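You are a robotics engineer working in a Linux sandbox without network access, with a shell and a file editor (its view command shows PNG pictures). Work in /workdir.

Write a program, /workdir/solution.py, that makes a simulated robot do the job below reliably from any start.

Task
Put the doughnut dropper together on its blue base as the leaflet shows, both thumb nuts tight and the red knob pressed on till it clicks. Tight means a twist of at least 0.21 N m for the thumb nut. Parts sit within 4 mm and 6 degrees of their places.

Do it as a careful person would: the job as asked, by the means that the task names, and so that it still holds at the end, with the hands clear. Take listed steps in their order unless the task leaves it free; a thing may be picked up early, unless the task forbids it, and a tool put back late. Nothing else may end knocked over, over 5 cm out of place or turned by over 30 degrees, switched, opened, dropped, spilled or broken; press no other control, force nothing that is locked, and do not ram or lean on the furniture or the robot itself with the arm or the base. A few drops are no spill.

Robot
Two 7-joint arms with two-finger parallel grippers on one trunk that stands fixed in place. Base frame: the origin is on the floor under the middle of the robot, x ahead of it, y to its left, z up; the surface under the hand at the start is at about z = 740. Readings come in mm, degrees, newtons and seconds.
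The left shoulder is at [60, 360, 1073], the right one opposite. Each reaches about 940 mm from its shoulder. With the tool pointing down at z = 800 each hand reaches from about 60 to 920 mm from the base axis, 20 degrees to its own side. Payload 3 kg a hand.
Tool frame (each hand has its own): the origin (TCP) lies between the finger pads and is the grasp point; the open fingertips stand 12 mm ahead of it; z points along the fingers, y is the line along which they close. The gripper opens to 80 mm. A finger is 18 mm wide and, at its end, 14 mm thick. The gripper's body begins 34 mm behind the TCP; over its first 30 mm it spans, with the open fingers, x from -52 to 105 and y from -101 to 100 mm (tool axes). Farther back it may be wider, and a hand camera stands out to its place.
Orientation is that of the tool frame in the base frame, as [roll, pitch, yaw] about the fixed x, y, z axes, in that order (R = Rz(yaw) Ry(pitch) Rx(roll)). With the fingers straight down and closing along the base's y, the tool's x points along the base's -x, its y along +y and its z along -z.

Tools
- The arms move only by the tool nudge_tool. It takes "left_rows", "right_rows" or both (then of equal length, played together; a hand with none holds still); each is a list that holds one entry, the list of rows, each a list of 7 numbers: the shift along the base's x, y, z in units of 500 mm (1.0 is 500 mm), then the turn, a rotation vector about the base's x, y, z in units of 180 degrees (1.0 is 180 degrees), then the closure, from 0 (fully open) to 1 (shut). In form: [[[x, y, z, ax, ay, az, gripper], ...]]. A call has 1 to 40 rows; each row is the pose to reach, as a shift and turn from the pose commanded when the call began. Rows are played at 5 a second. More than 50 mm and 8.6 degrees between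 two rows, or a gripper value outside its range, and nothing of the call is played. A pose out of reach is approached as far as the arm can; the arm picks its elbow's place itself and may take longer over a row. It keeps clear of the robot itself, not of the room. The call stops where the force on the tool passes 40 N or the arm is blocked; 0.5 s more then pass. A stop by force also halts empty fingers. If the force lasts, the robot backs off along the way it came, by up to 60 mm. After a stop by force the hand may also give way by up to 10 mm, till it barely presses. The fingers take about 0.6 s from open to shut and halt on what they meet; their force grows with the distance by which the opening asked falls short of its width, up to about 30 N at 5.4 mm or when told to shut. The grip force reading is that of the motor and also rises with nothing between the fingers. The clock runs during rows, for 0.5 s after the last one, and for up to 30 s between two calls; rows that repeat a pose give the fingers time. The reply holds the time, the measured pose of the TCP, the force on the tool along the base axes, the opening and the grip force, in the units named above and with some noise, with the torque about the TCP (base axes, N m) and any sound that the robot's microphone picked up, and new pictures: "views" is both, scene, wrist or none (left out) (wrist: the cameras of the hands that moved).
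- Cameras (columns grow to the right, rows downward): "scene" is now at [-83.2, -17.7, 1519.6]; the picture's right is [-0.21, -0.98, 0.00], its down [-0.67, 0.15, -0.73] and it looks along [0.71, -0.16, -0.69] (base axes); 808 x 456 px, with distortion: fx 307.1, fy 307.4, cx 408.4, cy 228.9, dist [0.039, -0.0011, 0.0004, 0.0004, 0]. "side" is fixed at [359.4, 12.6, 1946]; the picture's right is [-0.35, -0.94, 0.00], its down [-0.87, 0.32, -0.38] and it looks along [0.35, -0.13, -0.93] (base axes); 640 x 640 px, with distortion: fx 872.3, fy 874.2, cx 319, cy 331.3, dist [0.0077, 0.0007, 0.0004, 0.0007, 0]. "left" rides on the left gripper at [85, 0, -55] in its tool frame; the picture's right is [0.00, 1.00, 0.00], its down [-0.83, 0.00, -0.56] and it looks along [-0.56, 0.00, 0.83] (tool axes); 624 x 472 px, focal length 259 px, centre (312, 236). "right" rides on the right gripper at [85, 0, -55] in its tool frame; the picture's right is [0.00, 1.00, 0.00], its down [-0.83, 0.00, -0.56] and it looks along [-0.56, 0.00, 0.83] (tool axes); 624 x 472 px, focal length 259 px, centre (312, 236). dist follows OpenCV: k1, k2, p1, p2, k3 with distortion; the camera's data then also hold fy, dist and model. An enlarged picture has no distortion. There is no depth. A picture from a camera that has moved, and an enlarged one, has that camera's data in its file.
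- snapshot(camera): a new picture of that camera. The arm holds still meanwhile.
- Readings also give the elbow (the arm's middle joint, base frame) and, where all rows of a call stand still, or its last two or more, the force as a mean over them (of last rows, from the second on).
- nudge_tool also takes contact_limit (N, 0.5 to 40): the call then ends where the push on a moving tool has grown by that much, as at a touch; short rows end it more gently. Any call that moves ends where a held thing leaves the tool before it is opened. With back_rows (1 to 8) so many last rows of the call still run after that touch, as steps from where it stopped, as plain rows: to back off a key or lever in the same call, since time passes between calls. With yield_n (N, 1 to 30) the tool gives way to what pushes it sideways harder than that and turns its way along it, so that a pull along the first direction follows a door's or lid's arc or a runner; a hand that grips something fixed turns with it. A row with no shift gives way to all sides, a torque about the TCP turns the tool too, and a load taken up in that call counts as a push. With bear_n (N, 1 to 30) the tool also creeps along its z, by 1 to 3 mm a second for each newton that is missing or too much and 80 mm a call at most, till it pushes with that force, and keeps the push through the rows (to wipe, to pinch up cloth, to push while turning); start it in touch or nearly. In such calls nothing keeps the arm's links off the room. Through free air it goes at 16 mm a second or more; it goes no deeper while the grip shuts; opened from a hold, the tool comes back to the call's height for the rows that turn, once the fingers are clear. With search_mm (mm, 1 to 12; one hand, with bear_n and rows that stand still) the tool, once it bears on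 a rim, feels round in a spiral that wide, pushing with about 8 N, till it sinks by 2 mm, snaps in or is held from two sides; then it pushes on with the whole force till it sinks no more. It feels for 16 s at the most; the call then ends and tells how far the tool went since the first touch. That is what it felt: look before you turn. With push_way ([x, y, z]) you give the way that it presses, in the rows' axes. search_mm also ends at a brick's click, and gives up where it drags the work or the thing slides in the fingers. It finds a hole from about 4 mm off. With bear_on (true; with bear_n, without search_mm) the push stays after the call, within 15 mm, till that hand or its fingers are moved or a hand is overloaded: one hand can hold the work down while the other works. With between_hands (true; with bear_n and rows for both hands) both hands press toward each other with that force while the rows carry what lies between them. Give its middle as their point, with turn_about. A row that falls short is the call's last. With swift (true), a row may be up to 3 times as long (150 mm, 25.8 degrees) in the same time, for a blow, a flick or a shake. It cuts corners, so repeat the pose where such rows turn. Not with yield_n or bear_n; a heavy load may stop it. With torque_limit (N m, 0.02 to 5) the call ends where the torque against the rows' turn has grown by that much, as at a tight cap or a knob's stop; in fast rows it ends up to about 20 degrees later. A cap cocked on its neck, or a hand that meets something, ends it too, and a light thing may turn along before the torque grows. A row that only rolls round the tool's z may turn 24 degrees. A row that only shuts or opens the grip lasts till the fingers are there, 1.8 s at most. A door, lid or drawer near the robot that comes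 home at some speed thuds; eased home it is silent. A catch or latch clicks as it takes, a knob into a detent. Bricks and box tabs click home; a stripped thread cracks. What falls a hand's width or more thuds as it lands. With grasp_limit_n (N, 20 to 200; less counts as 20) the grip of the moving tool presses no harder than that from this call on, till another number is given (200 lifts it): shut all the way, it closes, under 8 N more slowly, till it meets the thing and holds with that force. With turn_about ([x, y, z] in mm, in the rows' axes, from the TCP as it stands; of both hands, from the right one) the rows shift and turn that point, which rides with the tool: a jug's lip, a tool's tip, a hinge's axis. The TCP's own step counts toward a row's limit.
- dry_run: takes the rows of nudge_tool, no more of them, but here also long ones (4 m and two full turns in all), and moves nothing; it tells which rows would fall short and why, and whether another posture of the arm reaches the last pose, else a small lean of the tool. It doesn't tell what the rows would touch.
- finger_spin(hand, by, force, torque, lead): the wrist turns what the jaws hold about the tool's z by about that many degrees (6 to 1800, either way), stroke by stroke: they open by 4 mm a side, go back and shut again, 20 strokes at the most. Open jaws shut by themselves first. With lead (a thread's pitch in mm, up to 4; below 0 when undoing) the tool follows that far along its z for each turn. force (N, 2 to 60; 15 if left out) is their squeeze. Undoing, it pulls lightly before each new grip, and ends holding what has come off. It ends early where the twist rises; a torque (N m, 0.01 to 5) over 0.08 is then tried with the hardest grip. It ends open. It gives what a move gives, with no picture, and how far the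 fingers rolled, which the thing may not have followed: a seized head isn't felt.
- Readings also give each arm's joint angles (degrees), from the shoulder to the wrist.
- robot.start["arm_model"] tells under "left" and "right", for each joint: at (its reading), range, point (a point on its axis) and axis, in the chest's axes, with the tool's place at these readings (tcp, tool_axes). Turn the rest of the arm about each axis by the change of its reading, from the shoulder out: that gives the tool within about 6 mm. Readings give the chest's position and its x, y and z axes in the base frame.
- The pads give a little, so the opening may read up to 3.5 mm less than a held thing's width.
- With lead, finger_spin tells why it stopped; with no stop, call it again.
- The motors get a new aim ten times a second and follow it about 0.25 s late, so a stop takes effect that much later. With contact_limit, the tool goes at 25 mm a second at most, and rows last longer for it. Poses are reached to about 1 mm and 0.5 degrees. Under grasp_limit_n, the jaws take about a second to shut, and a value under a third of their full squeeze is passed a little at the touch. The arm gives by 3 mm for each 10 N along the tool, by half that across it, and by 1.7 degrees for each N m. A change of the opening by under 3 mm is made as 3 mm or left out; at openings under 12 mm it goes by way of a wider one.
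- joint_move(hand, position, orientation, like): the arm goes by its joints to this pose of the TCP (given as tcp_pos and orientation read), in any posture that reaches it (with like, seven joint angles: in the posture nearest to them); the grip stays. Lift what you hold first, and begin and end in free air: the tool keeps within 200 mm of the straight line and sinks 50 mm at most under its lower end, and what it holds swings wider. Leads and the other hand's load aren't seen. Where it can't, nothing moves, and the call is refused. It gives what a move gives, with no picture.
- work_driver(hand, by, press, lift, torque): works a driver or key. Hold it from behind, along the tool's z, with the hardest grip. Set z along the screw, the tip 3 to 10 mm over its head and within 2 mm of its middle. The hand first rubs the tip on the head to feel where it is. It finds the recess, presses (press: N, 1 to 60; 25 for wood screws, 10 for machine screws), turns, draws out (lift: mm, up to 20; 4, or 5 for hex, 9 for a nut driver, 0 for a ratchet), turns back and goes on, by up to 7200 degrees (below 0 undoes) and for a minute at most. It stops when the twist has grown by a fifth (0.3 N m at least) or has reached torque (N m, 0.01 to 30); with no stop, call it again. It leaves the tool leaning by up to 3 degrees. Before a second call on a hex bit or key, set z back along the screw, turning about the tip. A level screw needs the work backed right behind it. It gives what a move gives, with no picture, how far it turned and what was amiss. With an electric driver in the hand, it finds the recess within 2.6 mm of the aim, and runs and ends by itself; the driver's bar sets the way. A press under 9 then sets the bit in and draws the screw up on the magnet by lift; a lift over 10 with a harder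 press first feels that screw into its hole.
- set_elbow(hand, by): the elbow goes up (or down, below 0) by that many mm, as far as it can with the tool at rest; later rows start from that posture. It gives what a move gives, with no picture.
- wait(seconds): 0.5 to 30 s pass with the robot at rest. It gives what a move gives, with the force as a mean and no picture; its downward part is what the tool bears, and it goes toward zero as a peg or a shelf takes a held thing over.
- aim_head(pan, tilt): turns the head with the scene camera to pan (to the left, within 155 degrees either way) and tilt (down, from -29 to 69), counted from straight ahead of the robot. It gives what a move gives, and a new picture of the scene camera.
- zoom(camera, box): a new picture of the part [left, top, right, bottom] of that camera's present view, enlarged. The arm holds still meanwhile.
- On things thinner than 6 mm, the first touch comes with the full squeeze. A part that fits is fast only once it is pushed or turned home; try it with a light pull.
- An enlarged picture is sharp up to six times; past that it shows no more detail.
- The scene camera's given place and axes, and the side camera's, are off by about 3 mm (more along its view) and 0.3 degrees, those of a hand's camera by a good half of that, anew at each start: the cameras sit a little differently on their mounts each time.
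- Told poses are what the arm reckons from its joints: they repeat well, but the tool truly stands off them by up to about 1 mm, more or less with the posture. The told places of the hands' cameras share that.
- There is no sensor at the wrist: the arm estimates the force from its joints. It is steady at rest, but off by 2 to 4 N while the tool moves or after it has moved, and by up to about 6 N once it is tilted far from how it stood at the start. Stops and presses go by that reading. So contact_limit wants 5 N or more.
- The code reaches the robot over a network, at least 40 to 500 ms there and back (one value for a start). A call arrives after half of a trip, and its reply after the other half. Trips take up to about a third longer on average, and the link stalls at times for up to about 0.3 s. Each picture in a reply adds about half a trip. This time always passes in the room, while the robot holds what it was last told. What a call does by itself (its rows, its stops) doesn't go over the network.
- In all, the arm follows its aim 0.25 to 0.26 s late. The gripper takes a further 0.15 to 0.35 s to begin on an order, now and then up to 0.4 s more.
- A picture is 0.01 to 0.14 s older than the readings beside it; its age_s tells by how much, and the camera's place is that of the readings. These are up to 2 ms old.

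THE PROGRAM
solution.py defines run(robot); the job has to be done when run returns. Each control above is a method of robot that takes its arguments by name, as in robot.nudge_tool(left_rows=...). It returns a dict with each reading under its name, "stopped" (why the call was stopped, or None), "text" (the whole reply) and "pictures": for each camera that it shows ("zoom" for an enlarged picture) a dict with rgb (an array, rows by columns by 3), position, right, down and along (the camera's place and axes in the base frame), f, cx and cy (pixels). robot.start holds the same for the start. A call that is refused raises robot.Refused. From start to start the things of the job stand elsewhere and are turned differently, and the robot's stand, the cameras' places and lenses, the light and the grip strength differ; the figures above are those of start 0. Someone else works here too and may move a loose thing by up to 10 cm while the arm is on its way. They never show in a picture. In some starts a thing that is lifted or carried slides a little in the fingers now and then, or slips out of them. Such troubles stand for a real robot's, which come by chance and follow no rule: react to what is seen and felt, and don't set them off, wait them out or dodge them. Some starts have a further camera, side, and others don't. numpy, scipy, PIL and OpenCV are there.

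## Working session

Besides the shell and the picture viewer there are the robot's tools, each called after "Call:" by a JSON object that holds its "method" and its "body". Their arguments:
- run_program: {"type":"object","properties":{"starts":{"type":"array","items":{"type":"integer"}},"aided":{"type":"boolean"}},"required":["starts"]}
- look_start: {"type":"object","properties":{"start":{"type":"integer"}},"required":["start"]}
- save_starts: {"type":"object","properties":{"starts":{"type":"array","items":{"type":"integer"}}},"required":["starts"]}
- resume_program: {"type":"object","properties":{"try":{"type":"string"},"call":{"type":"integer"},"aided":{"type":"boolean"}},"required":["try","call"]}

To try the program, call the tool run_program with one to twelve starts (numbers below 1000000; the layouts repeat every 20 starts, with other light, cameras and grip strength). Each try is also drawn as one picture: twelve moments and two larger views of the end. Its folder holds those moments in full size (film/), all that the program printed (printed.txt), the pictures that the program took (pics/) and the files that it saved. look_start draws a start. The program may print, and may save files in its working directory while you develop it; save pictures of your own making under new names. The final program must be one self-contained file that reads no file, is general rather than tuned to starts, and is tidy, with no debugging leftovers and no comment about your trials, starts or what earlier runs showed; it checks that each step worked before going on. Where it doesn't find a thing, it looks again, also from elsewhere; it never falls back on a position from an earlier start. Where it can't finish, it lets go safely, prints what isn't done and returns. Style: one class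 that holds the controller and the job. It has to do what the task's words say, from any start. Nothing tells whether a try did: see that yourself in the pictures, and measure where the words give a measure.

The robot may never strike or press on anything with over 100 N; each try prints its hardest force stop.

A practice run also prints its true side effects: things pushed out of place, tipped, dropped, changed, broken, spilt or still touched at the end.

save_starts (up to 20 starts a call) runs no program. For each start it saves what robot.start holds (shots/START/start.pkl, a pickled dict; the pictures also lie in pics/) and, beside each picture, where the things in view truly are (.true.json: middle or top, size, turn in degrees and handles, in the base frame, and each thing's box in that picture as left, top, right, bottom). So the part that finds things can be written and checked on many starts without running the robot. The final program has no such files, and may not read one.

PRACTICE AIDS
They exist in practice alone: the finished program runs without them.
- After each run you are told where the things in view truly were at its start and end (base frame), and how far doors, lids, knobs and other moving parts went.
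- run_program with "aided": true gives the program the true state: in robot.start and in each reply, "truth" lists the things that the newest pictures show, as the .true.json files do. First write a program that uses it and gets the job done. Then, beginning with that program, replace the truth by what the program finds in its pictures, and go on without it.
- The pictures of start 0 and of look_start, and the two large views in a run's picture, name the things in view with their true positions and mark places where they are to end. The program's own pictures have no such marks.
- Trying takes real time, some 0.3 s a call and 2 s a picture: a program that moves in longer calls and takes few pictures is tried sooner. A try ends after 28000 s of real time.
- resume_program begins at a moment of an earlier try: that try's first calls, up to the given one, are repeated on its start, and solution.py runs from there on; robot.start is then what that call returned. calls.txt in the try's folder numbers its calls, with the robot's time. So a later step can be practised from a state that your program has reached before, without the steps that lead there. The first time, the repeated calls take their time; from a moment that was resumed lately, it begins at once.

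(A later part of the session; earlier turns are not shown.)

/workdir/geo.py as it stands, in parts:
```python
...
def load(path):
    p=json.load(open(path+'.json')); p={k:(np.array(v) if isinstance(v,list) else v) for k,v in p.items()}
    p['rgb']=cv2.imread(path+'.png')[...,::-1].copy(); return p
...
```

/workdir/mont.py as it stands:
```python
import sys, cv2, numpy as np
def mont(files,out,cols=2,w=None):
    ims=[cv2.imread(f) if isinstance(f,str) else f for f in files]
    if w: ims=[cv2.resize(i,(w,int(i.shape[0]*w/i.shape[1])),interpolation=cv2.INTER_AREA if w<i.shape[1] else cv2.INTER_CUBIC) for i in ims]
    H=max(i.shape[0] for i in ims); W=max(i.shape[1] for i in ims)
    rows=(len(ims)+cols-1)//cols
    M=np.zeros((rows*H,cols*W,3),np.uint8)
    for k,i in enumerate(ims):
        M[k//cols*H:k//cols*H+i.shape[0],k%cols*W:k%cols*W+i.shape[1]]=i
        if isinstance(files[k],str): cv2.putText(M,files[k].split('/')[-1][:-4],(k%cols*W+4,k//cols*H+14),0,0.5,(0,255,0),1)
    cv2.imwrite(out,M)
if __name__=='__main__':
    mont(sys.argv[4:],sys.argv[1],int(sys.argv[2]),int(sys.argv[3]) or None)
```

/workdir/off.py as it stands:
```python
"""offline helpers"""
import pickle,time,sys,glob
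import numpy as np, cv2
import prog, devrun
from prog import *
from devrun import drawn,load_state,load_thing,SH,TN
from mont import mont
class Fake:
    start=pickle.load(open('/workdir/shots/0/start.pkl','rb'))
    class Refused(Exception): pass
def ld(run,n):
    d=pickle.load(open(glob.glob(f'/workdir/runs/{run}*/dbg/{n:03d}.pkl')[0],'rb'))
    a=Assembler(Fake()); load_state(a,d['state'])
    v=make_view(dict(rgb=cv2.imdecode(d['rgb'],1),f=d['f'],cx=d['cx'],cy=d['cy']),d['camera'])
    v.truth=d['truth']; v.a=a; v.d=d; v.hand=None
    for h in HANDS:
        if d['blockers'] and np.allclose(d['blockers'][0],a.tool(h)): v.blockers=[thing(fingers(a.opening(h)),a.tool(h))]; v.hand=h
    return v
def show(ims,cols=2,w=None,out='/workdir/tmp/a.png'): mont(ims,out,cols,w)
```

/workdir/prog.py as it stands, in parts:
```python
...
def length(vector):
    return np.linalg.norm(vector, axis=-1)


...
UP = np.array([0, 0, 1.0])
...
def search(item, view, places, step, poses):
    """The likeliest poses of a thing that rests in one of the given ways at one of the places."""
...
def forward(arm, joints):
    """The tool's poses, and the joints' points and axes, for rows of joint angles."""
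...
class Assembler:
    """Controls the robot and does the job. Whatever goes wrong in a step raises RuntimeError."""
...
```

```bash
cd /workdir; for d in runs/018_*; do echo "== $d"; grep -E "TROUBLE|TRUTH|END|CRASH|STAGE|Error|heard" $d/out.txt | sed -E 's/ elb \[[^]]*\]//; s/ q \[[^]]*\]//; s/ +/ /g; s/\[ /[/g; s/the commanded pose is now the measured one//' | cut -c1-190 | head -24; done
```

```text
== runs/018_start0
[155] TROUBLE the arm was stopped in row 17 (right hand): the arm was blocked; 
[156] TROUBLE the arm was stopped in row 3 (right hand): the arm was blocked; 
[227] END real 543
== runs/018_start2
[209] END real 561
== runs/018_start3
[152] TROUBLE the arm was stopped in row 19 (right hand): the arm was blocked; 
[153] TROUBLE the arm was stopped in row 4 (right hand): the arm was blocked; 
[161] TROUBLE it slipped out of the fingers
[161] CRASH Traceback (most recent call last):
 raise RuntimeError(name)
RuntimeError: batter hopper
== runs/018_start4
[50] TRUTH moved spacer tube [763.0, -206.0, 802.0] yaw -117.0 tilt 0
[234] END real 571
== runs/018_start5
[50] TRUTH moved spacer tube [775.0, -199.0, 802.0] yaw -121.0 tilt 0
[235] END real 558
== runs/018_start6
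[213] . nudge_tool r 8 {'contact_limit': 14} t 399.9 [759.2 -120.3 994.3] o 30.6 F [-0.7, -0.5, -0.6] heard: snap | stopped in row 7 (right hand): TOUCH
[218] END real 528
== runs/018_start7
[52] TRUTH moved spacer tube [775.0, -209.0, 802.0] yaw -127.0 tilt 0
[85] TROUBLE it slipped out of the fingers
[220] . nudge_tool r 8 {'contact_limit': 14} t 402.7 [775.7 -130. 993.3] o 30.6 F [1.3, 1.3, -1.1] heard: snap | stopped in row 8 (right hand): TOUCH
[225] END real 547
== runs/018_start8
[148] TROUBLE it isn't where it was
[179] TROUBLE it doesn't sit in the fingers as it was taken
[180] -> right STAGE cost 2.01 yaw/lean (-93, 1) (60, 1) [793.8 -453.1 959.6] [549.4 -28. 902. ]
[232] END real 654
```

```bash
cd /workdir && f() { grep -E "^\[($2)\]" runs/018_start$1/out.txt | sed -E 's/ +/ /g; s/\[ /[/g; s/; the commanded pose is now the measured one//' | cut -c1-210; }; f 0 '15[3-8]' | grep -v fit; echo; f 0 '22[0-4]' | grep -v fit; echo; f 5 '22[89]|23[0-2]' | grep -v fit;echo; f 3 '15[7-9]|16[01]'; echo; f 7 '8[0-9]' ; echo; f 8 '14[89]|150|17[5-9]'
```

```text
[153] . nudge_tool r 5 t 272.2 [746.6 -128.2 927.9] o 80.0 F [-1.6, -0.8, -0.1] q [31 42 -17 80 12 61 -33] elb [302 -241 1258] 
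[154] mount batter hopper (real 383s)
[154] take batter hopper batter hopper (real 383s)
[154] plan batter hopper batter hopper (real 383s)
[154] -> left final cost 0.68 yaw/lean (-45, 10) (-89, 10) [779.9 87.5 833.4] [692.8 -129.7 924.8]
[155] . nudge_tool r 19 t 278.8 [467.9 -339.4 1138.2] o 80.0 F [-0.8, -2.1, 0.1] q [25 -29 -19 136 -10 72 -75] elb [-5 -421 1387] the right forearm leant on something, up to 22 N | stops so far: 1 | stopped in 
[155] TROUBLE the arm was stopped in row 17 (right hand): the arm was blocked
[155] recover (real 390s)
[155] survey (real 390s)
[156] . nudge_tool r 4 t 280.1 [447.8 -353.7 1140.8] o 80.0 F [-1.4, -1.2, 0.0] q [24 -33 -20 139 -11 73 -78] elb [-27 -430 1380] the right forearm leant on something, up to 20 N | stops so far: 2 | stopped in 
[156] TROUBLE the arm was stopped in row 3 (right hand): the arm was blocked
[156] recover (real 391s)
[156] survey (real 391s)
[157] mount batter hopper (real 393s)
[157] take batter hopper batter hopper (real 393s)
[157] plan batter hopper batter hopper (real 393s)
[157] -> left final cost 0.7 yaw/lean (-45, 10) (-89, 10) [780.2 87.5 833.4] [693.5 -130.2 924.8]
[158] . nudge_tool l 21 t 287.0 [772.5 95.8 897.1] o 79.8 F [0.2, 1.5, -0.8] q [-6 50 34 80 -28 49 -12] elb [349 341 1223] the right forearm leant on something, up to 17 N | stops so far: 2

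[220] . nudge_tool r 8 {'contact_limit': 14} t 385.6 [749.3 -130.2 999.2] o 30.6 F [-1.4, -1.0, 3.1] q [19 37 0 75 0 69 -27] elb [303 -278 1275] stops so far: 2 | stopped in row 7 (right hand): TOUCH
[221] . nudge_tool r 8 {'contact_limit': 10} t 387.4 [749.1 -130.2 999.3] o 30.6 F [-1.6, -1.7, 0.3] q [19 37 0 75 0 69 -27] elb [302 -279 1277] stops so far: 2 | stopped in row 6 (right hand): TOUCH
[222] . nudge_tool r 8 {'contact_limit': 8} t 388.9 [749.3 -130.1 999.3] o 30.6 F [-1.0, -2.5, 0.7] q [19 37 0 75 0 69 -27] elb [303 -279 1275] stops so far: 2 | stopped in row 5 (right hand): TOUCH
[223] . nudge_tool r 2 t 390.2 [749.2 -130.1 999.3] o 44.5 F [-0.9, -2.2, -0.8] q [19 37 0 75 0 69 -27] elb [303 -279 1275] stops so far: 2
[224] . nudge_tool r 3 t 391.4 [749. -129.9 1024.2] o 44.5 F [-1.0, -2.0, -1.6] q [18 36 0 73 0 72 -27] elb [300 -280 1279] stops so far: 2
[224] check right knob (real 538s)

[228] . nudge_tool r 8 {'contact_limit': 14} t 401.7 [780.1 -120.2 995.2] o 31.0 F [0.7, 0.0, 2.6] q [18 44 1 63 0 72 -27] elb [326 -274 1241] stopped in row 7 (right hand): TOUCH
[229] . nudge_tool r 8 {'contact_limit': 10} t 403.5 [779.7 -120. 995.2] o 31.0 F [2.7, -0.9, 1.4] q [18 45 1 63 -1 73 -27] elb [327 -273 1240] stopped in row 6 (right hand): TOUCH
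[230] . nudge_tool r 8 {'contact_limit': 8} t 404.9 [779.7 -120.1 995.2] o 31.0 F [1.8, 0.9, 1.4] q [18 45 1 62 -1 73 -27] elb [328 -273 1239] stopped in row 4 (right hand): TOUCH
[231] . nudge_tool r 2 t 406.1 [779.7 -120.1 995.1] o 44.8 F [2.0, 1.2, 0.6] q [18 45 1 62 -1 73 -27] elb [328 -273 1239] 
[232] . nudge_tool r 3 t 407.3 [779.8 -120.1 1020.9] o 44.8 F [1.6, -0.6, 1.5] q [18 44 1 60 -1 76 -27] elb [326 -274 1242] 
[232] check right knob (real 553s)

[157] . nudge_tool l 5 t 338.9 [792.3 105.6 856.8] o 24.3 F [-1.3, 0.5, 0.6] q [7 50 14 82 6 35 -50] elb [349 306 1216] the right forearm leant on something, up to 5 N | stops so far: 2
[158] . nudge_tool l 1 {'contact_limit': 7} t 340.0 [792.3 105.6 857. ] o 24.3 F [-1.3, 0.5, 0.6] q [7 50 14 82 6 35 -50] elb [349 306 1216] stops so far: 2
[159] . nudge_tool l 6 {'contact_limit': 7} t 342.1 [795.6 97.8 832.4] o 24.3 F [-1.8, 0.4, 1.7] q [8 54 14 79 6 35 -50] elb [356 300 1196] stops so far: 2
[160] . nudge_tool l 2 t 343.9 [795.6 97.9 832.9] o 4.2 F [-1.8, 0.5, 2.5] q [8 53 14 79 6 35 -50] elb [356 300 1197] stops so far: 2
[161] . nudge_tool l 4 t 346.0 [795.5 98.1 878.3] o 0.0 F [-1.1, 0.6, 1.6] q [7 49 14 80 6 38 -49] elb [346 304 1221] the right forearm leant on something, up to 7 N | stops so far: 2 | stopped in row 4 (left h
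[161] TROUBLE it slipped out of the fingers
[161] CRASH Traceback (most recent call last):

[80] . nudge_tool r 1 {'contact_limit': 7} t 157.3 [718.3 -384.9 798.6] o 79.9 F [0.5, 0.7, -0.4] q [4 41 -7 101 8 38 -98] elb [330 -349 1257] 
[81] . nudge_tool r 6 {'contact_limit': 7} t 159.1 [718.4 -384. 773.5] o 79.9 F [-1.8, 0.8, -0.1] q [6 44 -8 100 9 36 -98] elb [339 -345 1242] 
[82] . nudge_tool r 2 t 160.8 [718.4 -384. 773.6] o 69.8 F [-1.7, 0.8, -0.3] q [5 44 -8 100 9 36 -98] elb [339 -345 1242] 
[83] . nudge_tool r 4 t 162.1 [718. -383.9 817.6] o 69.8 F [-0.8, 1.6, -2.8] q [6 39 -8 102 8 40 -97] elb [323 -346 1267] 
[83] follow_held (real 235s)
[84] fit bridge plate [84] sup 0.79 [718.1 -384.3 814.6] tilt 0.3 d [0.1 -0.1 0.1] err [0.1 -0.3 0.6] ttilt 0
[84] -> held change [0.1 -0.1 -0.1] [0. -0.3 0. ]
[84] plan bridge plate bridge plate (real 236s)
[84] -> right final cost 0.08 yaw/lean (-270, 1) (-270, 1) [717.9 -383.8 817.5] [774.5 -127.5 844.3]
[84] insert bridge plate (real 236s)
[85] . nudge_tool r 14 t 164.1 [728.7 -336.7 880.1] o 59.8 F [-1.2, 2.2, 0.0] q [9 34 -8 99 6 47 -92] elb [304 -332 1288] stopped in row 4 (right hand): the held thing left the tool
[85] TROUBLE it slipped out of the fingers
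[85] recover (real 238s)
[85] survey (real 238s)
[86] . nudge_tool r 18 t 168.4 [439.9 -360.1 1140.1] o 0.0 F [-0.6, -0.2, -1.8] q [9 -32 -8 140 -4 73 -86] elb [-38 -387 1383] 
[87] fit base [87] sup 0.88 [774.8 -129.6 809.3] tilt 0.0 d [1.9 0. 0.1] err [-0.2 -0.6 2.3] ttilt 0
[87] fit thumb nut [87] sup 0.92 [698. 72. 760.2] tilt 0.0 d [-0.2 0. 0. ] err [0. 1. 0.2] ttilt 0
[87] fit thumb nut [87] sup 0.88 [698.2 11.4 760.2] tilt 0.0 d [-0. -0. 0.] err [-0.8 0.4 0.2] ttilt 0
[87] fit forming sleeve [87] sup 0.89 [811.6 -300.9 773.8] tilt 0.0 d [0. 0.1 0. ] err [0.6 -2.9 -0.2] ttilt 0
[87] fit batter hopper [87] sup 0.9 [849.8 128.2 795.8] tilt 0.0 d [-0.1 0.1 0. ] err [1.8 1.2 0.8] ttilt 0
[87] fit plunger [87] sup 0.88 [838. -457.7 839.5] tilt 0.0 d [-0.4 0.1 0. ] err [1. -4.7 0.5] ttilt 0
[87] fit knob [87] sup 0.82 [810.9 -381.5 766.2] tilt 0.0 d [0. 0. -0.] err [-0.1 -3.5 0.2] ttilt 0
[87] fit bridge plate [87] sup 0.97 [715.9 -363.2 770.3] tilt 0.0 d [1.7 -0.1 0. ] err [-2.1 -2.2 0.3] ttilt 0
[87] fit bridge plate [87] sup 0.97 [715.9 -363.2 770.3] tilt 0.0 d [1.7 -0.1 0. ] err [-2.1 -2.2 0.3] ttilt 0
[87] fit bridge plate [87] sup 0.64 [715.9 -363.4 770.3] tilt 0.0 d [1.7 -0.3 0. ] err [-2.1 -2.4 0.3] ttilt 0
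[87] fit bridge plate [87] sup 0.66 [715.9 -363.3 770.3] tilt 0.0 d [1.7 -0.2 0. ] err [-2.1 -2.3 0.3] ttilt 0
[87] fit bridge plate [87] sup 0.66 [715.9 -363.4 770.3] tilt 0.0 d [1.7 -0.2 0. ] err [-2.1 -2.4 0.3] ttilt 0
[87] mount bridge plate (real 247s)
[87] take bridge plate bridge plate (real 247s)
[87] plan bridge plate bridge plate (real 247s)
[87] -> right final cost 0.56 yaw/lean (-89, 10) (90, 10) [715.9 -363.7 773.2] [774.8 -129.1 844.3]
[88] . nudge_tool r 20 t 178.3 [670.9 -371.8 926.1] o 79.6 F [-1.3, 1.4, -1.2] q [2 21 -6 112 15 48 45] elb [252 -361 1337] 
[89] . nudge_tool r 7 t 180.2 [716.5 -374.8 837.2] o 79.6 F [-1.2, 0.9, -1.5] q [4 37 -8 101 22 45 71] elb [316 -353 1275] 

[148] fit batter hopper [148] sup 0.47 [829.7 127.1 796.4] tilt 0.0 d [1. -0.3 -0.8] err [-0.3 0.1 1.4] ttilt 0
[148] TROUBLE it isn't where it was
[148] recover (real 444s)
[148] survey (real 444s)
[149] . nudge_tool l 21 t 340.4 [439.5 359.6 1142.3] o 80.0 F [-1.2, -0.4, -1.2] q [21 -34 -17 139 -10 74 -81] elb [-35 422 1379] 
[150] fit base [150] sup 0.91 [749.7 -124.8 810.6] tilt 0.0 d [1.9 0.1 -0. ] err [4.7 0.2 3.6] ttilt 0
[150] fit plunger [150] sup 0.89 [799. -452.4 841. ] tilt 0.0 d [-0.3 0.1 -0. ] err [6. -0.4 2. ] ttilt 0
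[150] fit knob [150] sup 0.74 [775.1 -376.5 767.7] tilt 0.0 d [0. -0. -0.] err [4.1 -0.5 1.7] ttilt 0
[150] fit batter hopper [150] sup 0.89 [832.7 127.5 797.3] tilt 0.0 d [0.4 1.4 -0. ] err [2.7 0.5 2.3] ttilt 0
[150] mount batter hopper (real 450s)
[150] take batter hopper batter hopper (real 450s)
[150] plan batter hopper batter hopper (real 450s)
[150] -> left final cost 0.7 yaw/lean (-45, 10) (-92, 10) [794.7 90.5 834.8] [697.4 -122. 926.3]
[175] . nudge_tool r 1 {'contact_limit': 7} t 400.4 [793.4 -452.5 940.6] o 36.6 F [-0.6, 0.5, -1.1] q [2 43 -12 76 9 62 80] elb [334 -370 1251] 
[176] . nudge_tool r 6 {'contact_limit': 7} t 402.6 [793.9 -453.2 915.2] o 36.6 F [0.8, 0.0, -0.5] q [1 44 -12 76 10 60 80] elb [339 -371 1242] 
[177] . nudge_tool r 2 t 404.4 [794. -453.1 913.8] o 17.9 F [0.9, 0.1, 0.1] q [1 45 -12 76 10 61 80] elb [340 -371 1240] 
[178] . nudge_tool r 4 t 406.2 [793.8 -453.1 959.6] o 17.9 F [-0.1, 0.5, -1.6] q [1 42 -12 74 9 66 81] elb [331 -371 1255] 
[178] follow_held (real 514s)
[179] fit plunger [179] sup 0.35 [793.7 -451.3 888.6] tilt 1.7 d [0.9 -0.2 -0.2] err [-0.3 0.7 3.6] ttilt 0
[179] TROUBLE it doesn't sit in the fingers as it was taken
[179] recover (real 515s)
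```

View /workdir/runs/018_start3/film.png

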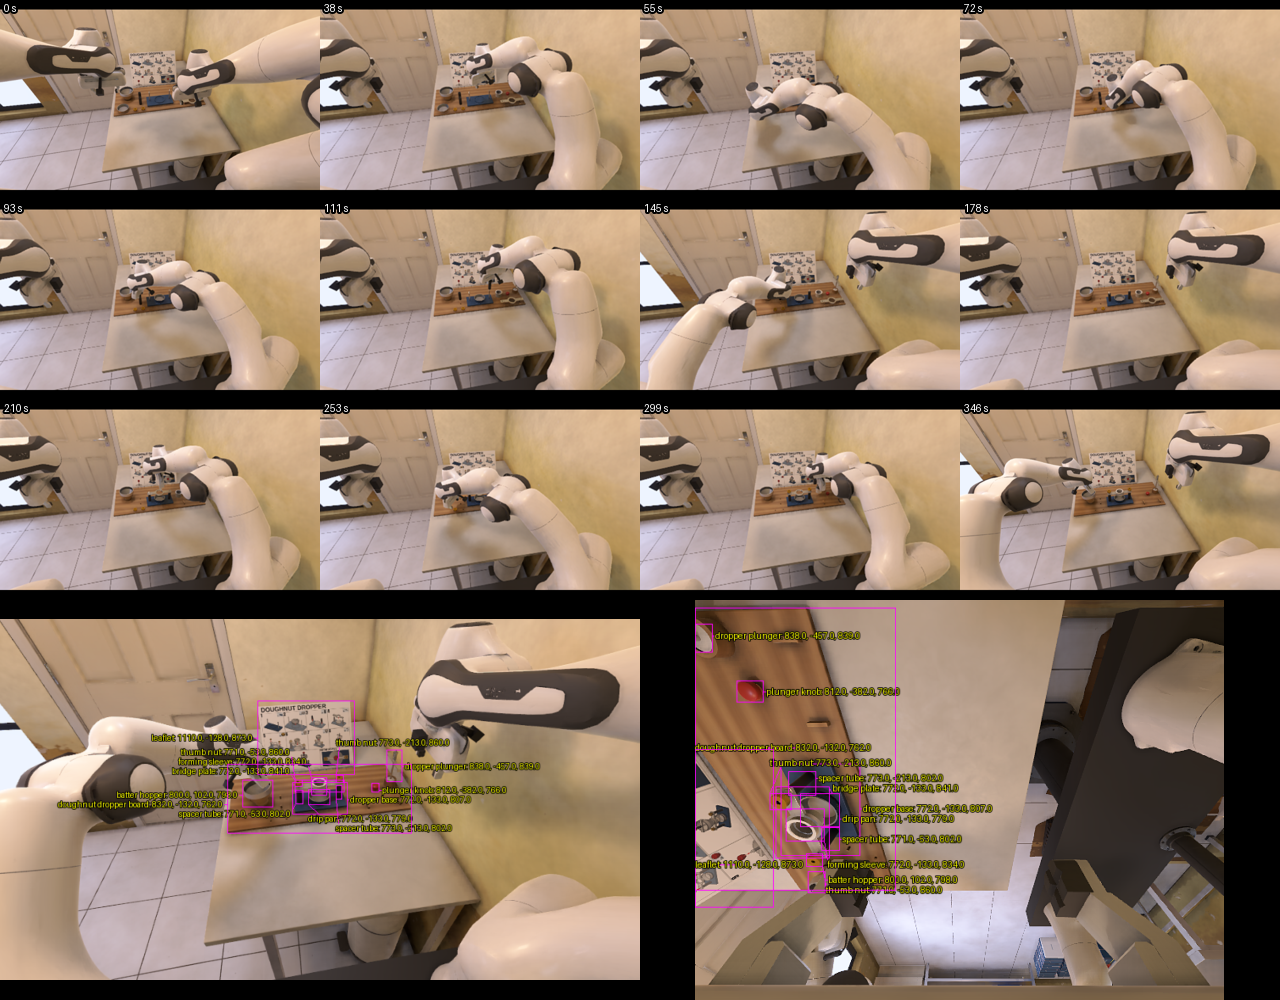

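```bash
cd /workdir && cat > elb.py <<'E'
import re,sys,glob,numpy as np
from off import *
a=Assembler(Fake())
def rows(d):
    for l in open(d+'/out.txt'):
        m=re.search(r'^\[(\d+)\] +\. (\w+) (\w) .*? t [\d.]+ \[([^\]]*)\].* q \[([^\]]*)\] elb \[([^\]]*)\](.*)',l)
        if m: yield int(m[1]),m[2],m[3],*[np.array(m[k].split(),float) for k in(4,5,6)],m[7]
def swivel(h,q,e):
    arm=a.arms['right' if h=='r' else 'left']; w=forward(arm,q[None])[1][0][4]-arm.points[0]; n=np.cross(UP,w); return (e-arm.points[0])@n/length(n)
if __name__=='__main__':
  for d in sorted(glob.glob(f'runs/{sys.argv[1]}*')):
    R=[r for r in rows(d) if r[2]=='r']; o=sorted(R,key=lambda r:r[5][1])
    print(d,'min elbow y near',[(r[0],r[5][:2].astype(int).tolist()) for r in o if r[5][0]<150][:2],'far',[(r[0],r[5][:2].astype(int).tolist()) for r in o if r[5][0]>150][:2],'leant',[r[0] for r in R if 'leant' in r[6]])
  if len(sys.argv)>2:
    last=None
    for r in R:
        s=swivel('r',r[4],r[5])
        if last is None or length(r[3]-last)>100: print(r[0],r[3].astype(int),r[4].astype(int),'ey',int(r[5][1]),'sw',int(s),end=' | '); last=r[3]
E
python3 elb.py 018; python3 elb.py 018_start0 1; python3 -c "
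import pickle; s=pickle.load(open('/workdir/shots/0/start.pkl','rb')); print(s['arm_model']['right']['range'])
for i in range(20):
    s=pickle.load(open(f'/workdir/shots/{i}/start.pkl','rb')); print(i,s['right_elbow'][:2],s['right_tcp_pos'],end='; ')"
```

```text
runs/018_start0 min elbow y near [(156, [-27, -430]), (155, [-5, -421])] far [(177, [342, -352]), (179, [349, -351])] leant [155, 156, 176]
runs/018_start2 min elbow y near [(7, [-37, -409]), (209, [-37, -378])] far [(78, [318, -411]), (79, [319, -410])] leant []
runs/018_start3 min elbow y near [(153, [-31, -430]), (152, [-8, -420])] far [(83, [320, -332]), (81, [338, -331])] leant [152, 153]
runs/018_start4 min elbow y near [(172, [-35, -428]), (7, [-37, -411])] far [(193, [362, -367]), (199, [361, -361])] leant []
runs/018_start5 min elbow y near [(177, [-37, -421]), (7, [-36, -417])] far [(197, [364, -369]), (203, [362, -364])] leant []
runs/018_start6 min elbow y near [(7, [-37, -395]), (56, [-37, -373])] far [(203, [356, -418]), (201, [366, -417])] leant []
runs/018_start7 min elbow y near [(7, [-37, -410]), (56, [-38, -389])] far [(204, [361, -400]), (186, [362, -393])] leant []
runs/018_start8 min elbow y near [(7, [-37, -418]), (146, [-37, -387])] far [(78, [319, -377]), (76, [308, -376])] leant []
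runs/018_start0 min elbow y near [(156, [-27, -430]), (155, [-5, -421])] far [(177, [342, -352]), (179, [349, -351])] leant [155, 156, 176]
1 [ 514 -338 1044] [  2 -14   1 138   0  56   2] ey -358 sw 1 | 7 [ 440 -359 1140] [ 15 -33 -12 140  -7  73 -84] ey -404 sw -45 | 12 [ 701 -153  941] [ 20  30  -3  97   1  54 -13] ey -285 sw 6 | 16 [634 159 836] [ 42  52   1  78 -20  39 -32] ey -156 sw 1 | 24 [ 710 -110  827] [ 31  41 -10 101 -18  29 -22] ey -233 sw 26 | 35 [719 -18 879] [ 41  47 -16  80   5  52  48] ey -192 sw 30 | 44 [ 746 -209  963] [ 19  33  -8  87   4  60 -20] ey -293 sw 13 | 51 [ 746 -209  832] [ 19  44  -8  90   7  46 -22] ey -281 sw 17 | 56 [ 440 -359 1140] [ 16 -33 -14 140  -8  73 -83] ey -409 sw -53 | 81 [ 689 -383  845] [  13   33  -16  109   13   40 -101] ey -329 sw 34 | 89 [ 746 -130  912] [ 28  41 -12  82   9  58 -77] ey -250 sw 21 | 98 [670   8 832] [ 50  49 -25  85  24  51  33] ey -160 sw 58 | 106 [ 747 -210  914] [ 30  39 -22  88  16  56 -27] ey -257 sw 43 | 118 [669  69 832] [ 43  53 -12  74  11  54 -30] ey -165 sw 26 | 126 [744 -49 913] [ 36  48 -18  71  14  63 -28] ey -209 sw 33 | 136 [ 782 -298  863] [ 14  46 -11  82  10  53 -90] ey -309 sw 20 | 144 [ 745 -129  926] [ 32  42 -18  81  13  60 -34] ey -238 sw 35 | 155 [ 467 -339 1138] [ 25 -29 -19 136 -10  72 -75] ey -421 sw -60 | 176 [ 735 -429 1030] [ 13  26 -22  90  11  66  42] ey -345 sw 30 | 179 [ 810 -454  938] [  8  49 -24  68  19  67  73] ey -351 sw 40 | 185 [ 748 -131 1058] [24 34 -8 72  5 75 16] ey -271 sw 10 | 195 [ 783 -377  836] [  8  48 -12  82  12  51   7] ey -336 sw 26 | 203 [ 748 -130 1040] [ 19  35  -1  72   0  73 -27] ey -279 sw 2 | 227 [ 440 -359 1140] [ 10 -33  -8 140  -5  72 -86] ey -388 sw -29 | [[-164.0, 164.0], [-99.0, 99.0], [-164.0, 164.0], [6.0, 174.0], [-164.0, 164.0], [-33.0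, 179.0], [-209.0, 119.0]]
0 [64.0, -357.9] [514.8, -338.0, 1044.2]; 1 [66.0, -360.1] [521.3, -393.5, 1055.0]; 2 [44.9, -360.1] [490.1, -341.1, 1028.6]; 3 [32.1, -354.1] [456.8, -257.2, 1007.8]; 4 [20.0, -353.0] [480.5, -258.0, 1097.4]; 5 [16.0, -357.0] [469.0, -244.1, 1084.5]; 6 [84.0, -359.9] [535.9, -374.2, 1045.9]; 7 [67.9, -349.0] [488.0, -256.5, 999.5]; 8 [32.7, -355.2] [460.6, -257.0, 1014.0]; 9 [53.1, -350.0] [478.3, -253.6, 1010.7]; 10 [130.9, -352.0] [585.4, -302.3, 1048.4]; 11 [158.9, -356.8] [602.7, -344.0, 1010.6]; 12 [127.0, -349.8] [582.4, -285.1, 1060.7]; 13 [149.1, -353.1] [605.9, -318.8, 1049.5]; 14 [64.1, -348.9] [491.0, -244.3, 1017.3]; 15 [82.0, -352.0] [532.6, -305.9, 1047.1]; 16 [12.0, -356.9] [477.6, -286.6, 1100.1]; 17 [95.0, -351.8] [541.2, -296.9, 1036.9]; 18 [2.0, -356.0] [436.8, -318.4, 1006.2]; 19 [85.1, -349.1] [530.6, -258.2, 1050.7]; 
```

```bash
cd /workdir && ls && wc -l src/*.py devrun.py && cat build.sh && cat src/a_geometry.py src/b_kit.py
```

```text
__pycache__
build.sh
dev_solution.py
devlib.py
devrun.py
dims.py
dims2.py
elb.py
fitlib.py
geo.py
inspect0.py
lg.sh
m1.py
m2.py
m3.py
m4.py
m5.py
mont.py
off.py
out.sh
pics
prog.py
runs
shots
showlog.py
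solution.py
src
start0
t1.py
t10.py
t11.py
t2.py
t3.py
t4.py
t5.py
t6.py
t7.py
t8.py
t9.py
tmp
vt.py
  193 src/a_geometry.py
  114 src/b_kit.py
  248 src/c_vision.py
  101 src/d_arm.py
  674 src/e_job.py
  102 devrun.py
 1432 total
cd /workdir; cat src/*.py > prog.py
"""Puts the doughnut dropper together on its blue base, as the leaflet shows.

Every part has a small solid model. Its outline is matched against the pictures, first by a search
and then by a fit, on the board as well as between the fingers. Grips and paths are chosen against
a height map of what has been seen. Lengths are in mm, angles in degrees, poses are 4 x 4 matrices.
"""
from functools import cache
from types import SimpleNamespace as Record

import cv2
import numpy as np
from scipy.spatial.transform import Rotation


# ---------------------------------------------------------------------------------------- poses

def shift(x=0.0, y=0.0, z=0.0):
    pose = np.eye(4)
    pose[:3, 3] = x, y, z
    return pose


def turn(x=0.0, y=0.0, z=0.0):
    """The turn by a rotation vector."""
    pose = np.eye(4)
    pose[:3, :3] = Rotation.from_rotvec([x, y, z], degrees=True).as_matrix()
    return pose


def turned(pose, vector, pivot):
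    """The pose after a turn by a rotation vector about a point."""
    return shift(*pivot) @ turn(*vector) @ shift(*-np.asarray(pivot)) @ pose


def turn_between(start, end):
    return Rotation.from_matrix(end[:3, :3] @ start[:3, :3].T).as_rotvec(degrees=True)


def carry(pose, points):
    """Points of a frame in the frame's parent; pose may also be a stack of poses."""
    points = np.asarray(points, float)
    if points.ndim == 1:
        return pose[..., :3, :3] @ points + pose[..., :3, 3]
    return points @ np.swapaxes(pose[..., :3, :3], -1, -2) + pose[..., None, :3, 3]


def length(vector):
    return np.linalg.norm(vector, axis=-1)


def tilt(pose):
    return np.degrees(np.arccos(np.clip(pose[..., 2, 2], -1, 1)))


def spaced(start, end, gap):
    """Evenly spread points between two ends."""
    start, end = np.asarray(start, float), np.asarray(end, float)
    count = max(1, int(round(length(end - start) / gap)))
    return start + (end - start) * (np.arange(count)[:, None] + 0.5) / count


def lattice(*axes):
    return np.stack(np.meshgrid(*axes, indexing="ij"), -1).reshape(-1, len(axes))


def spread(span, step):
    """Steps from -span to span that include zero."""
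    count = int(span / step + 1e-6)
    return np.arange(-count, count + 1) * float(step)


def some(points, count):
    return points[np.random.default_rng(0).permutation(len(points))[:count]]


# --------------------------------------------------------------------------------------- solids
# A solid has depth(points), positive inside it; edges(eye, gap), the points and directions of the
# lines that it may show to an eye; and skin(gap), points all over its surface.

def lathe(profile, y=0.0):
    """A turned solid. The profile lists its (radius, height) corners anticlockwise."""
    corners = np.array(profile, float)
    sides = np.roll(corners, -1, 0) - corners
    normals = sides[:, ::-1] * [1, -1] / length(sides)[:, None]
    axis = np.array([0, y, 0.0])
    cell, low = 0.2, np.array([0, corners[:, 1].min() - 3])
    columns, rows = ((corners.max(0) + 3 - low) / cell).astype(int)
    mask = np.zeros((rows, columns), np.uint8)
    cv2.fillPoly(mask, [np.round((corners - low) / cell).astype(np.int32)], 1)
    table = cell * (cv2.distanceTransform(mask, cv2.DIST_L2, 3) - cv2.distanceTransform(1 - mask, cv2.DIST_L2, 3))

    def ring(radius, height, angles):
        return axis + np.stack(np.broadcast_arrays(radius * np.cos(angles), radius * np.sin(angles), height), -1)

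    def around(radius, gap):
        return np.linspace(0, 2 * np.pi, max(12, int(2 * np.pi * radius / gap)), endpoint=False)

    def depth(points):
        column = np.hypot(points[..., 0], points[..., 1] - y) / cell + 0.5
        row = (points[..., 2] - low[1]) / cell + 0.5
        return table[np.clip(row, 0, rows - 1).astype(int), np.minimum(column, columns - 1).astype(int)]

    def edges(eye, gap):
        eye = eye - axis
        distance, bearing = np.hypot(*eye[:2]) + 1e-6, np.arctan2(eye[1], eye[0])
        lines = []
        for corner, side, normal, before in zip(corners, sides, normals, np.roll(normals, 1, 0)):
            if corner[0] > 0:
                angles = around(corner[0], gap)
                sight = np.c_[distance * np.cos(angles - bearing), np.full(len(angles), eye[2])] - corner
                facing = (sight @ normal > 0).astype(int) + (sight @ before > 0)
                angles = angles[(facing == 1) | ((facing == 2) & (normal @ before < 0.87))]
                lines.append((ring(*corner, angles), ring(1, 0, angles + np.pi / 2) - axis))
            if normal[0] > 0.1:
                cosine = (normal @ corner - normal[1] * eye[2]) / (normal[0] * distance)
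                if abs(cosine) < 1:
                    along = spaced(corner, corner + side, gap)
                    for angle in bearing + np.arccos(cosine) * np.array([-1, 1]):
                        way = (ring(*side, angle) - axis) / length(side)
                        lines.append((ring(*along.T, angle), np.tile(way, (len(along), 1))))
        return lines

    def skin(gap):
        places = np.vstack([corners] + [spaced(c, c + s, gap) for c, s in zip(corners, sides)])
        return np.vstack([ring(r, z, around(r, gap)) for r, z in places if r > 0])

    return Record(depth=depth, edges=edges, skin=skin)


def block(xs, ys, zs, rounded=False):
    """A box between these limits. Rounded edges show only against the background."""
    low, high = np.sort(np.array([xs, ys, zs], float)).T
    middle, half = (low + high) / 2, (high - low) / 2

    def depth(points):
        return (half - abs(points - middle)).min(-1)

    def edges(eye, gap):
        lines = []
        for way in np.eye(3):
            for signs in lattice([-1, 1], [-1, 1]):
                signs = np.insert(signs, way.argmax(), 0)
                if 0 < (signs * (eye - middle) > half).sum() < 3 - rounded:
                    points = spaced(middle + half * (signs - way), middle + half * (signs + way), gap)
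                    lines.append((points, np.tile(way, (len(points), 1))))
        return lines

    def skin(gap):
        points = lattice(*[np.linspace(a, b, int(np.ceil((b - a) / gap)) + 1) for a, b in zip(low, high)])
        return points[depth(points) < 1e-6]

    return Record(depth=depth, edges=edges, skin=skin)


def tube(outer, inner, low, high):
    return lathe([(inner, low), (outer, low), (outer, high), (inner, high)])


def wires(ends):
    """Bare straight edges, each given by its two ends."""
    def edges(_eye, gap):
        lines = [(spaced(a, b, gap), np.subtract(b, a) / length(np.subtract(b, a))) for a, b in ends]
        return [(points, np.tile(way, (len(points), 1))) for points, way in lines]

    return Record(depth=lambda points: np.full(points.shape[:-1], -9.0), edges=edges,
                  skin=lambda gap: np.vstack([spaced(a, b, gap) for a, b in ends]))


def model(*solids, gap=1.5, **traits):
    """Solids joined into one shape, with its middle and the radius of the ball that holds it."""
    skin = np.vstack([solid.skin(gap) for solid in solids])
    middle = (skin.min(0) + skin.max(0)) / 2
    return Record(solids=solids, skin=skin, dots=some(skin, 600), middle=middle, radius=length(skin - middle).max(),
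                  **traits)


def thing(shape, pose, riders=()):
    """A shape at a pose. Its riders are things whose poses count from its own."""
    return Record(shape=shape, pose=pose, riders=list(riders))


def moved(item, pose):
    return thing(item.shape, pose, item.riders)


def pieces(items):
    """The things and their riders, each at its pose in the room."""
    return [piece for item in items
            for piece in [item] + [thing(rider.shape, item.pose @ rider.pose) for rider in item.riders]]


def middle_of(item):
    return carry(item.pose, item.shape.middle)


# ----------------------------------------------------------------------------------------- hand

DOWN = turn(y=180)
UP = np.array([0, 0, 1.0])
HANDS = ("right", "left")
CAMERA_MOUNT = shift(85, 0, -55) @ turn(y=-34.2) @ turn(z=90)
BODY = model(block((-52, 35), (-101, 101), (-110, -34)), block((35, 105), (-32, 32), (-100, -34)), gap=10)


@cache
def fingers(opening):
    """The two fingers in the tool's frame."""
    solids = []
    for side in (-1, 1):
        solids.append(block((-9, 9), side * (opening / 2 + np.array([0, 14.5])), (-7, 12)))
        solids.append(block((-10.5, 10.5), side * (opening / 2 + np.array([6, 26])), (-36, -7)))
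    return model(*solids, gap=5)


def pad_edges(opening):
    """The edges of the dark finger pads that a hand's own camera sees sharply."""
    corners = [((8.6, 1, 9.25), (8.6, 8, 9.25)), ((8.6, 9.63, 7.9), (8.6, 9.63, -4.1)),
               ((6, 8.6, -5.6), (-8, 8.4, -5.6)), ((-9.4, 1, -5.33), (-9.4, 7.5, -5.33))]
    return model(wires([(np.array(ends) + [0, opening / 2, 0]) * [1, side, 1] for ends in corners for side in (-1, 1)]))


def grips_across(width, spots, bearings=(0,)):
    """Grips across a part's axis. A spot tells how high the pads pinch it, how far ahead of the TCP, and the cost."""
    return [Record(pose=shift(z=height) @ turn(z=bearing) @ DOWN @ turn(y=pitch) @ shift(z=-ahead),
                   width=width, opening=min(width + 18, 80), cost=cost + abs(pitch) / 100)
            for height, ahead, cost in spots for bearing in bearings for pitch in spread(130, 10)]


def grips_on_wall(radius, height, slope, width):
    """Grips with one finger inside a vessel's wall and one outside."""
    return [Record(pose=shift(0, radius, height) @ turn(x=-slope) @ turn(z=bearing) @ DOWN @ turn(y=pitch) @ shift(z=-4),
                   width=width, opening=width + 20, cost=abs(pitch) / 60)
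            for bearing in (0, 180) for pitch in spread(60, 10)]


# ------------------------------------------------------------------------------------------ kit
# A part's frame has its origin in the middle of the foot and z up; long parts lie along y.

def kind(name, colour, solids, tilts=(0,), grips=(), is_round=True, reversible=False, holder=()):
    """A kind of part. It can rest at each of the tilts; a reversible one works either way up."""
    shape = model(*solids, name=name, colour=colour, tilts=tilts, grips=grips, is_round=is_round,
                  holder=holder and model(*holder))
    spins = [turn(z=angle) for angle in range(0, 360, 15 if is_round else 180)]
    flips = [np.eye(4)] + [turned(np.eye(4), (0, 180, 0), shape.middle)] * reversible
    shape.symmetries = np.array([flip @ spin for flip in flips for spin in spins])
    return shape


def peg(height):
    return [lathe([(0, 0), (3.5, 0), (3.5, height), (0, height)])]


TABLE_HEIGHT = 740
BOARD_THICKNESS = 12
PLATE_TOP = 15.4
POST_TOP = 111
POSTS = (-80, 80)

BOARD = kind("board", "wood", [block((-160, 160), (-360, 360), (-BOARD_THICKNESS, 0), rounded=True)], is_round=False)
BASE = kind("base", "blue",
            [block((-54.4, 54.4), (-104.6, 104.6), (3, 13.3), rounded=True), tube(42, 38.9, PLATE_TOP, 19.9)]
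            + [lathe([(0, PLATE_TOP), (4, PLATE_TOP), (4, POST_TOP - 2.5), (3, POST_TOP), (0, POST_TOP)], y) for y in POSTS],
            is_round=False)
PAN = kind("drip pan", "pale", [lathe([(0, 0), (35.8, 0), (43.1, 23.8), (40, 23.8), (33, 2.6), (0, 2.6)])],
           tilts=(0, 180), grips=grips_on_wall(39.5, 17.5, 17, 3))
SPACER = kind("spacer tube", "black", [tube(11, 4.5, 0, 70)], tilts=(0, 90),
              grips=grips_across(22, [(61, 5, 0), (52, 5, 0.3), (35, 5, 0.6)]), reversible=True, holder=peg(20))
BRIDGE = kind("bridge plate", "pale",
              [tube(35, 25.5, 0, 8)] + [block((-14, 14), (side * 28, side * 95), (0, 8)) for side in (-1, 1)],
              grips=grips_across(70, [(4, 3, 0), (6, 7.5, 0.5)], bearings=(90,)), is_round=False, reversible=True,
              holder=[block((-22, 22), (y - 4, y + 4), (-14, 0)) for y in (-60, 60)])
NUT = kind("thumb nut", "gold", [tube(14, 4.3, 0, 16)], tilts=(0, 90),
           grips=grips_across(28, [(9, 6, 0), (12, 6, 0.4)]), reversible=True, holder=peg(10))
SLEEVE = kind("forming sleeve", "pale",
              [lathe([(18, 0), (25, 0), (25, 32.3), (29.5, 32.3), (29.5, 43.2), (23.1, 43.2), (21.9, 41.3),
                      (21.9, 30.1), (18, 30.1)])],
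              tilts=(0, 82, 180), grips=grips_across(59, [(38, 7.5, 0)]) + grips_across(50, [(12, 4, 1)]))
HOPPER = kind("batter hopper", "pale",
              [lathe([(18, 0), (21, 0), (21, 12), (27, 12), (27, 20), (55, 66), (55, 87), (51, 87), (51, 67), (18, 13)])],
              tilts=(0, 63, 180), grips=grips_on_wall(53, 77, 0, 4), holder=[tube(29, 22, 0, 8)])
PLUNGER = kind("plunger", "pale",
               [lathe([(0, 0), (17.5, 0), (17.5, 8), (4, 8), (4, 20), (17.5, 20), (17.5, 28), (4, 28), (4, 124), (0, 124)]),
                lathe([(0, 124), (7.1, 124), (7.1, 159.3), (9.5, 159.3), (9.5, 163.3), (4, 163.3), (4, 174.6), (0, 174.6)]),
                block((-7.4, 7.4), (-63, 63), (119.2, 124.2))]
               + [block((-7.4, 7.4), (side * 57, side * 63), (110, 119.2)) for side in (-1, 1)],
               tilts=(0, 93), grips=grips_across(19, [(161.3, 0, 0), (161.3, 5, 0.5)], bearings=range(0, 180, 30)),
               is_round=False, holder=[tube(25, 18.5, 0, 30)])
KNOB = kind("knob", "red", [lathe([(0, 12), (4, 12), (4, 0), (9, 0), (16, 12), (16, 22), (9, 28), (0, 28)])],
            tilts=(0, 60, 90, 140, 180), grips=grips_across(32, [(17, 2, 0), (19, 6, 0.4)]), holder=peg(10))


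def seat(shape, height, entry, slack, y=0, host=None):
    """A part's place on the base. Its foot comes to the height, and begins to engage at the entry. It may
    be let go up to slack above its place. It sits in the host, or else on the base itself."""
    return Record(shape=shape, height=height, entry=entry, slack=slack, y=y, host=host)


NUT_SEATED = 93
THREAD_PITCH = 1.25
LEAFLET = [seat(PAN, PLATE_TOP, 20, 2),
           *[seat(SPACER, PLATE_TOP, POST_TOP, 50, y) for y in POSTS],
           seat(BRIDGE, 85, POST_TOP, 12),
           *[seat(NUT, 100, POST_TOP, 4, y) for y in POSTS],
           seat(SLEEVE, 60.6, 93, 22, host=BRIDGE),
           seat(HOPPER, 91.7, 104, 5, host=SLEEVE),
           seat(PLUNGER, 59.3, 110, 4, host=HOPPER),
           seat(KNOB, 222.6, 234, 3, host=PLUNGER)]
```

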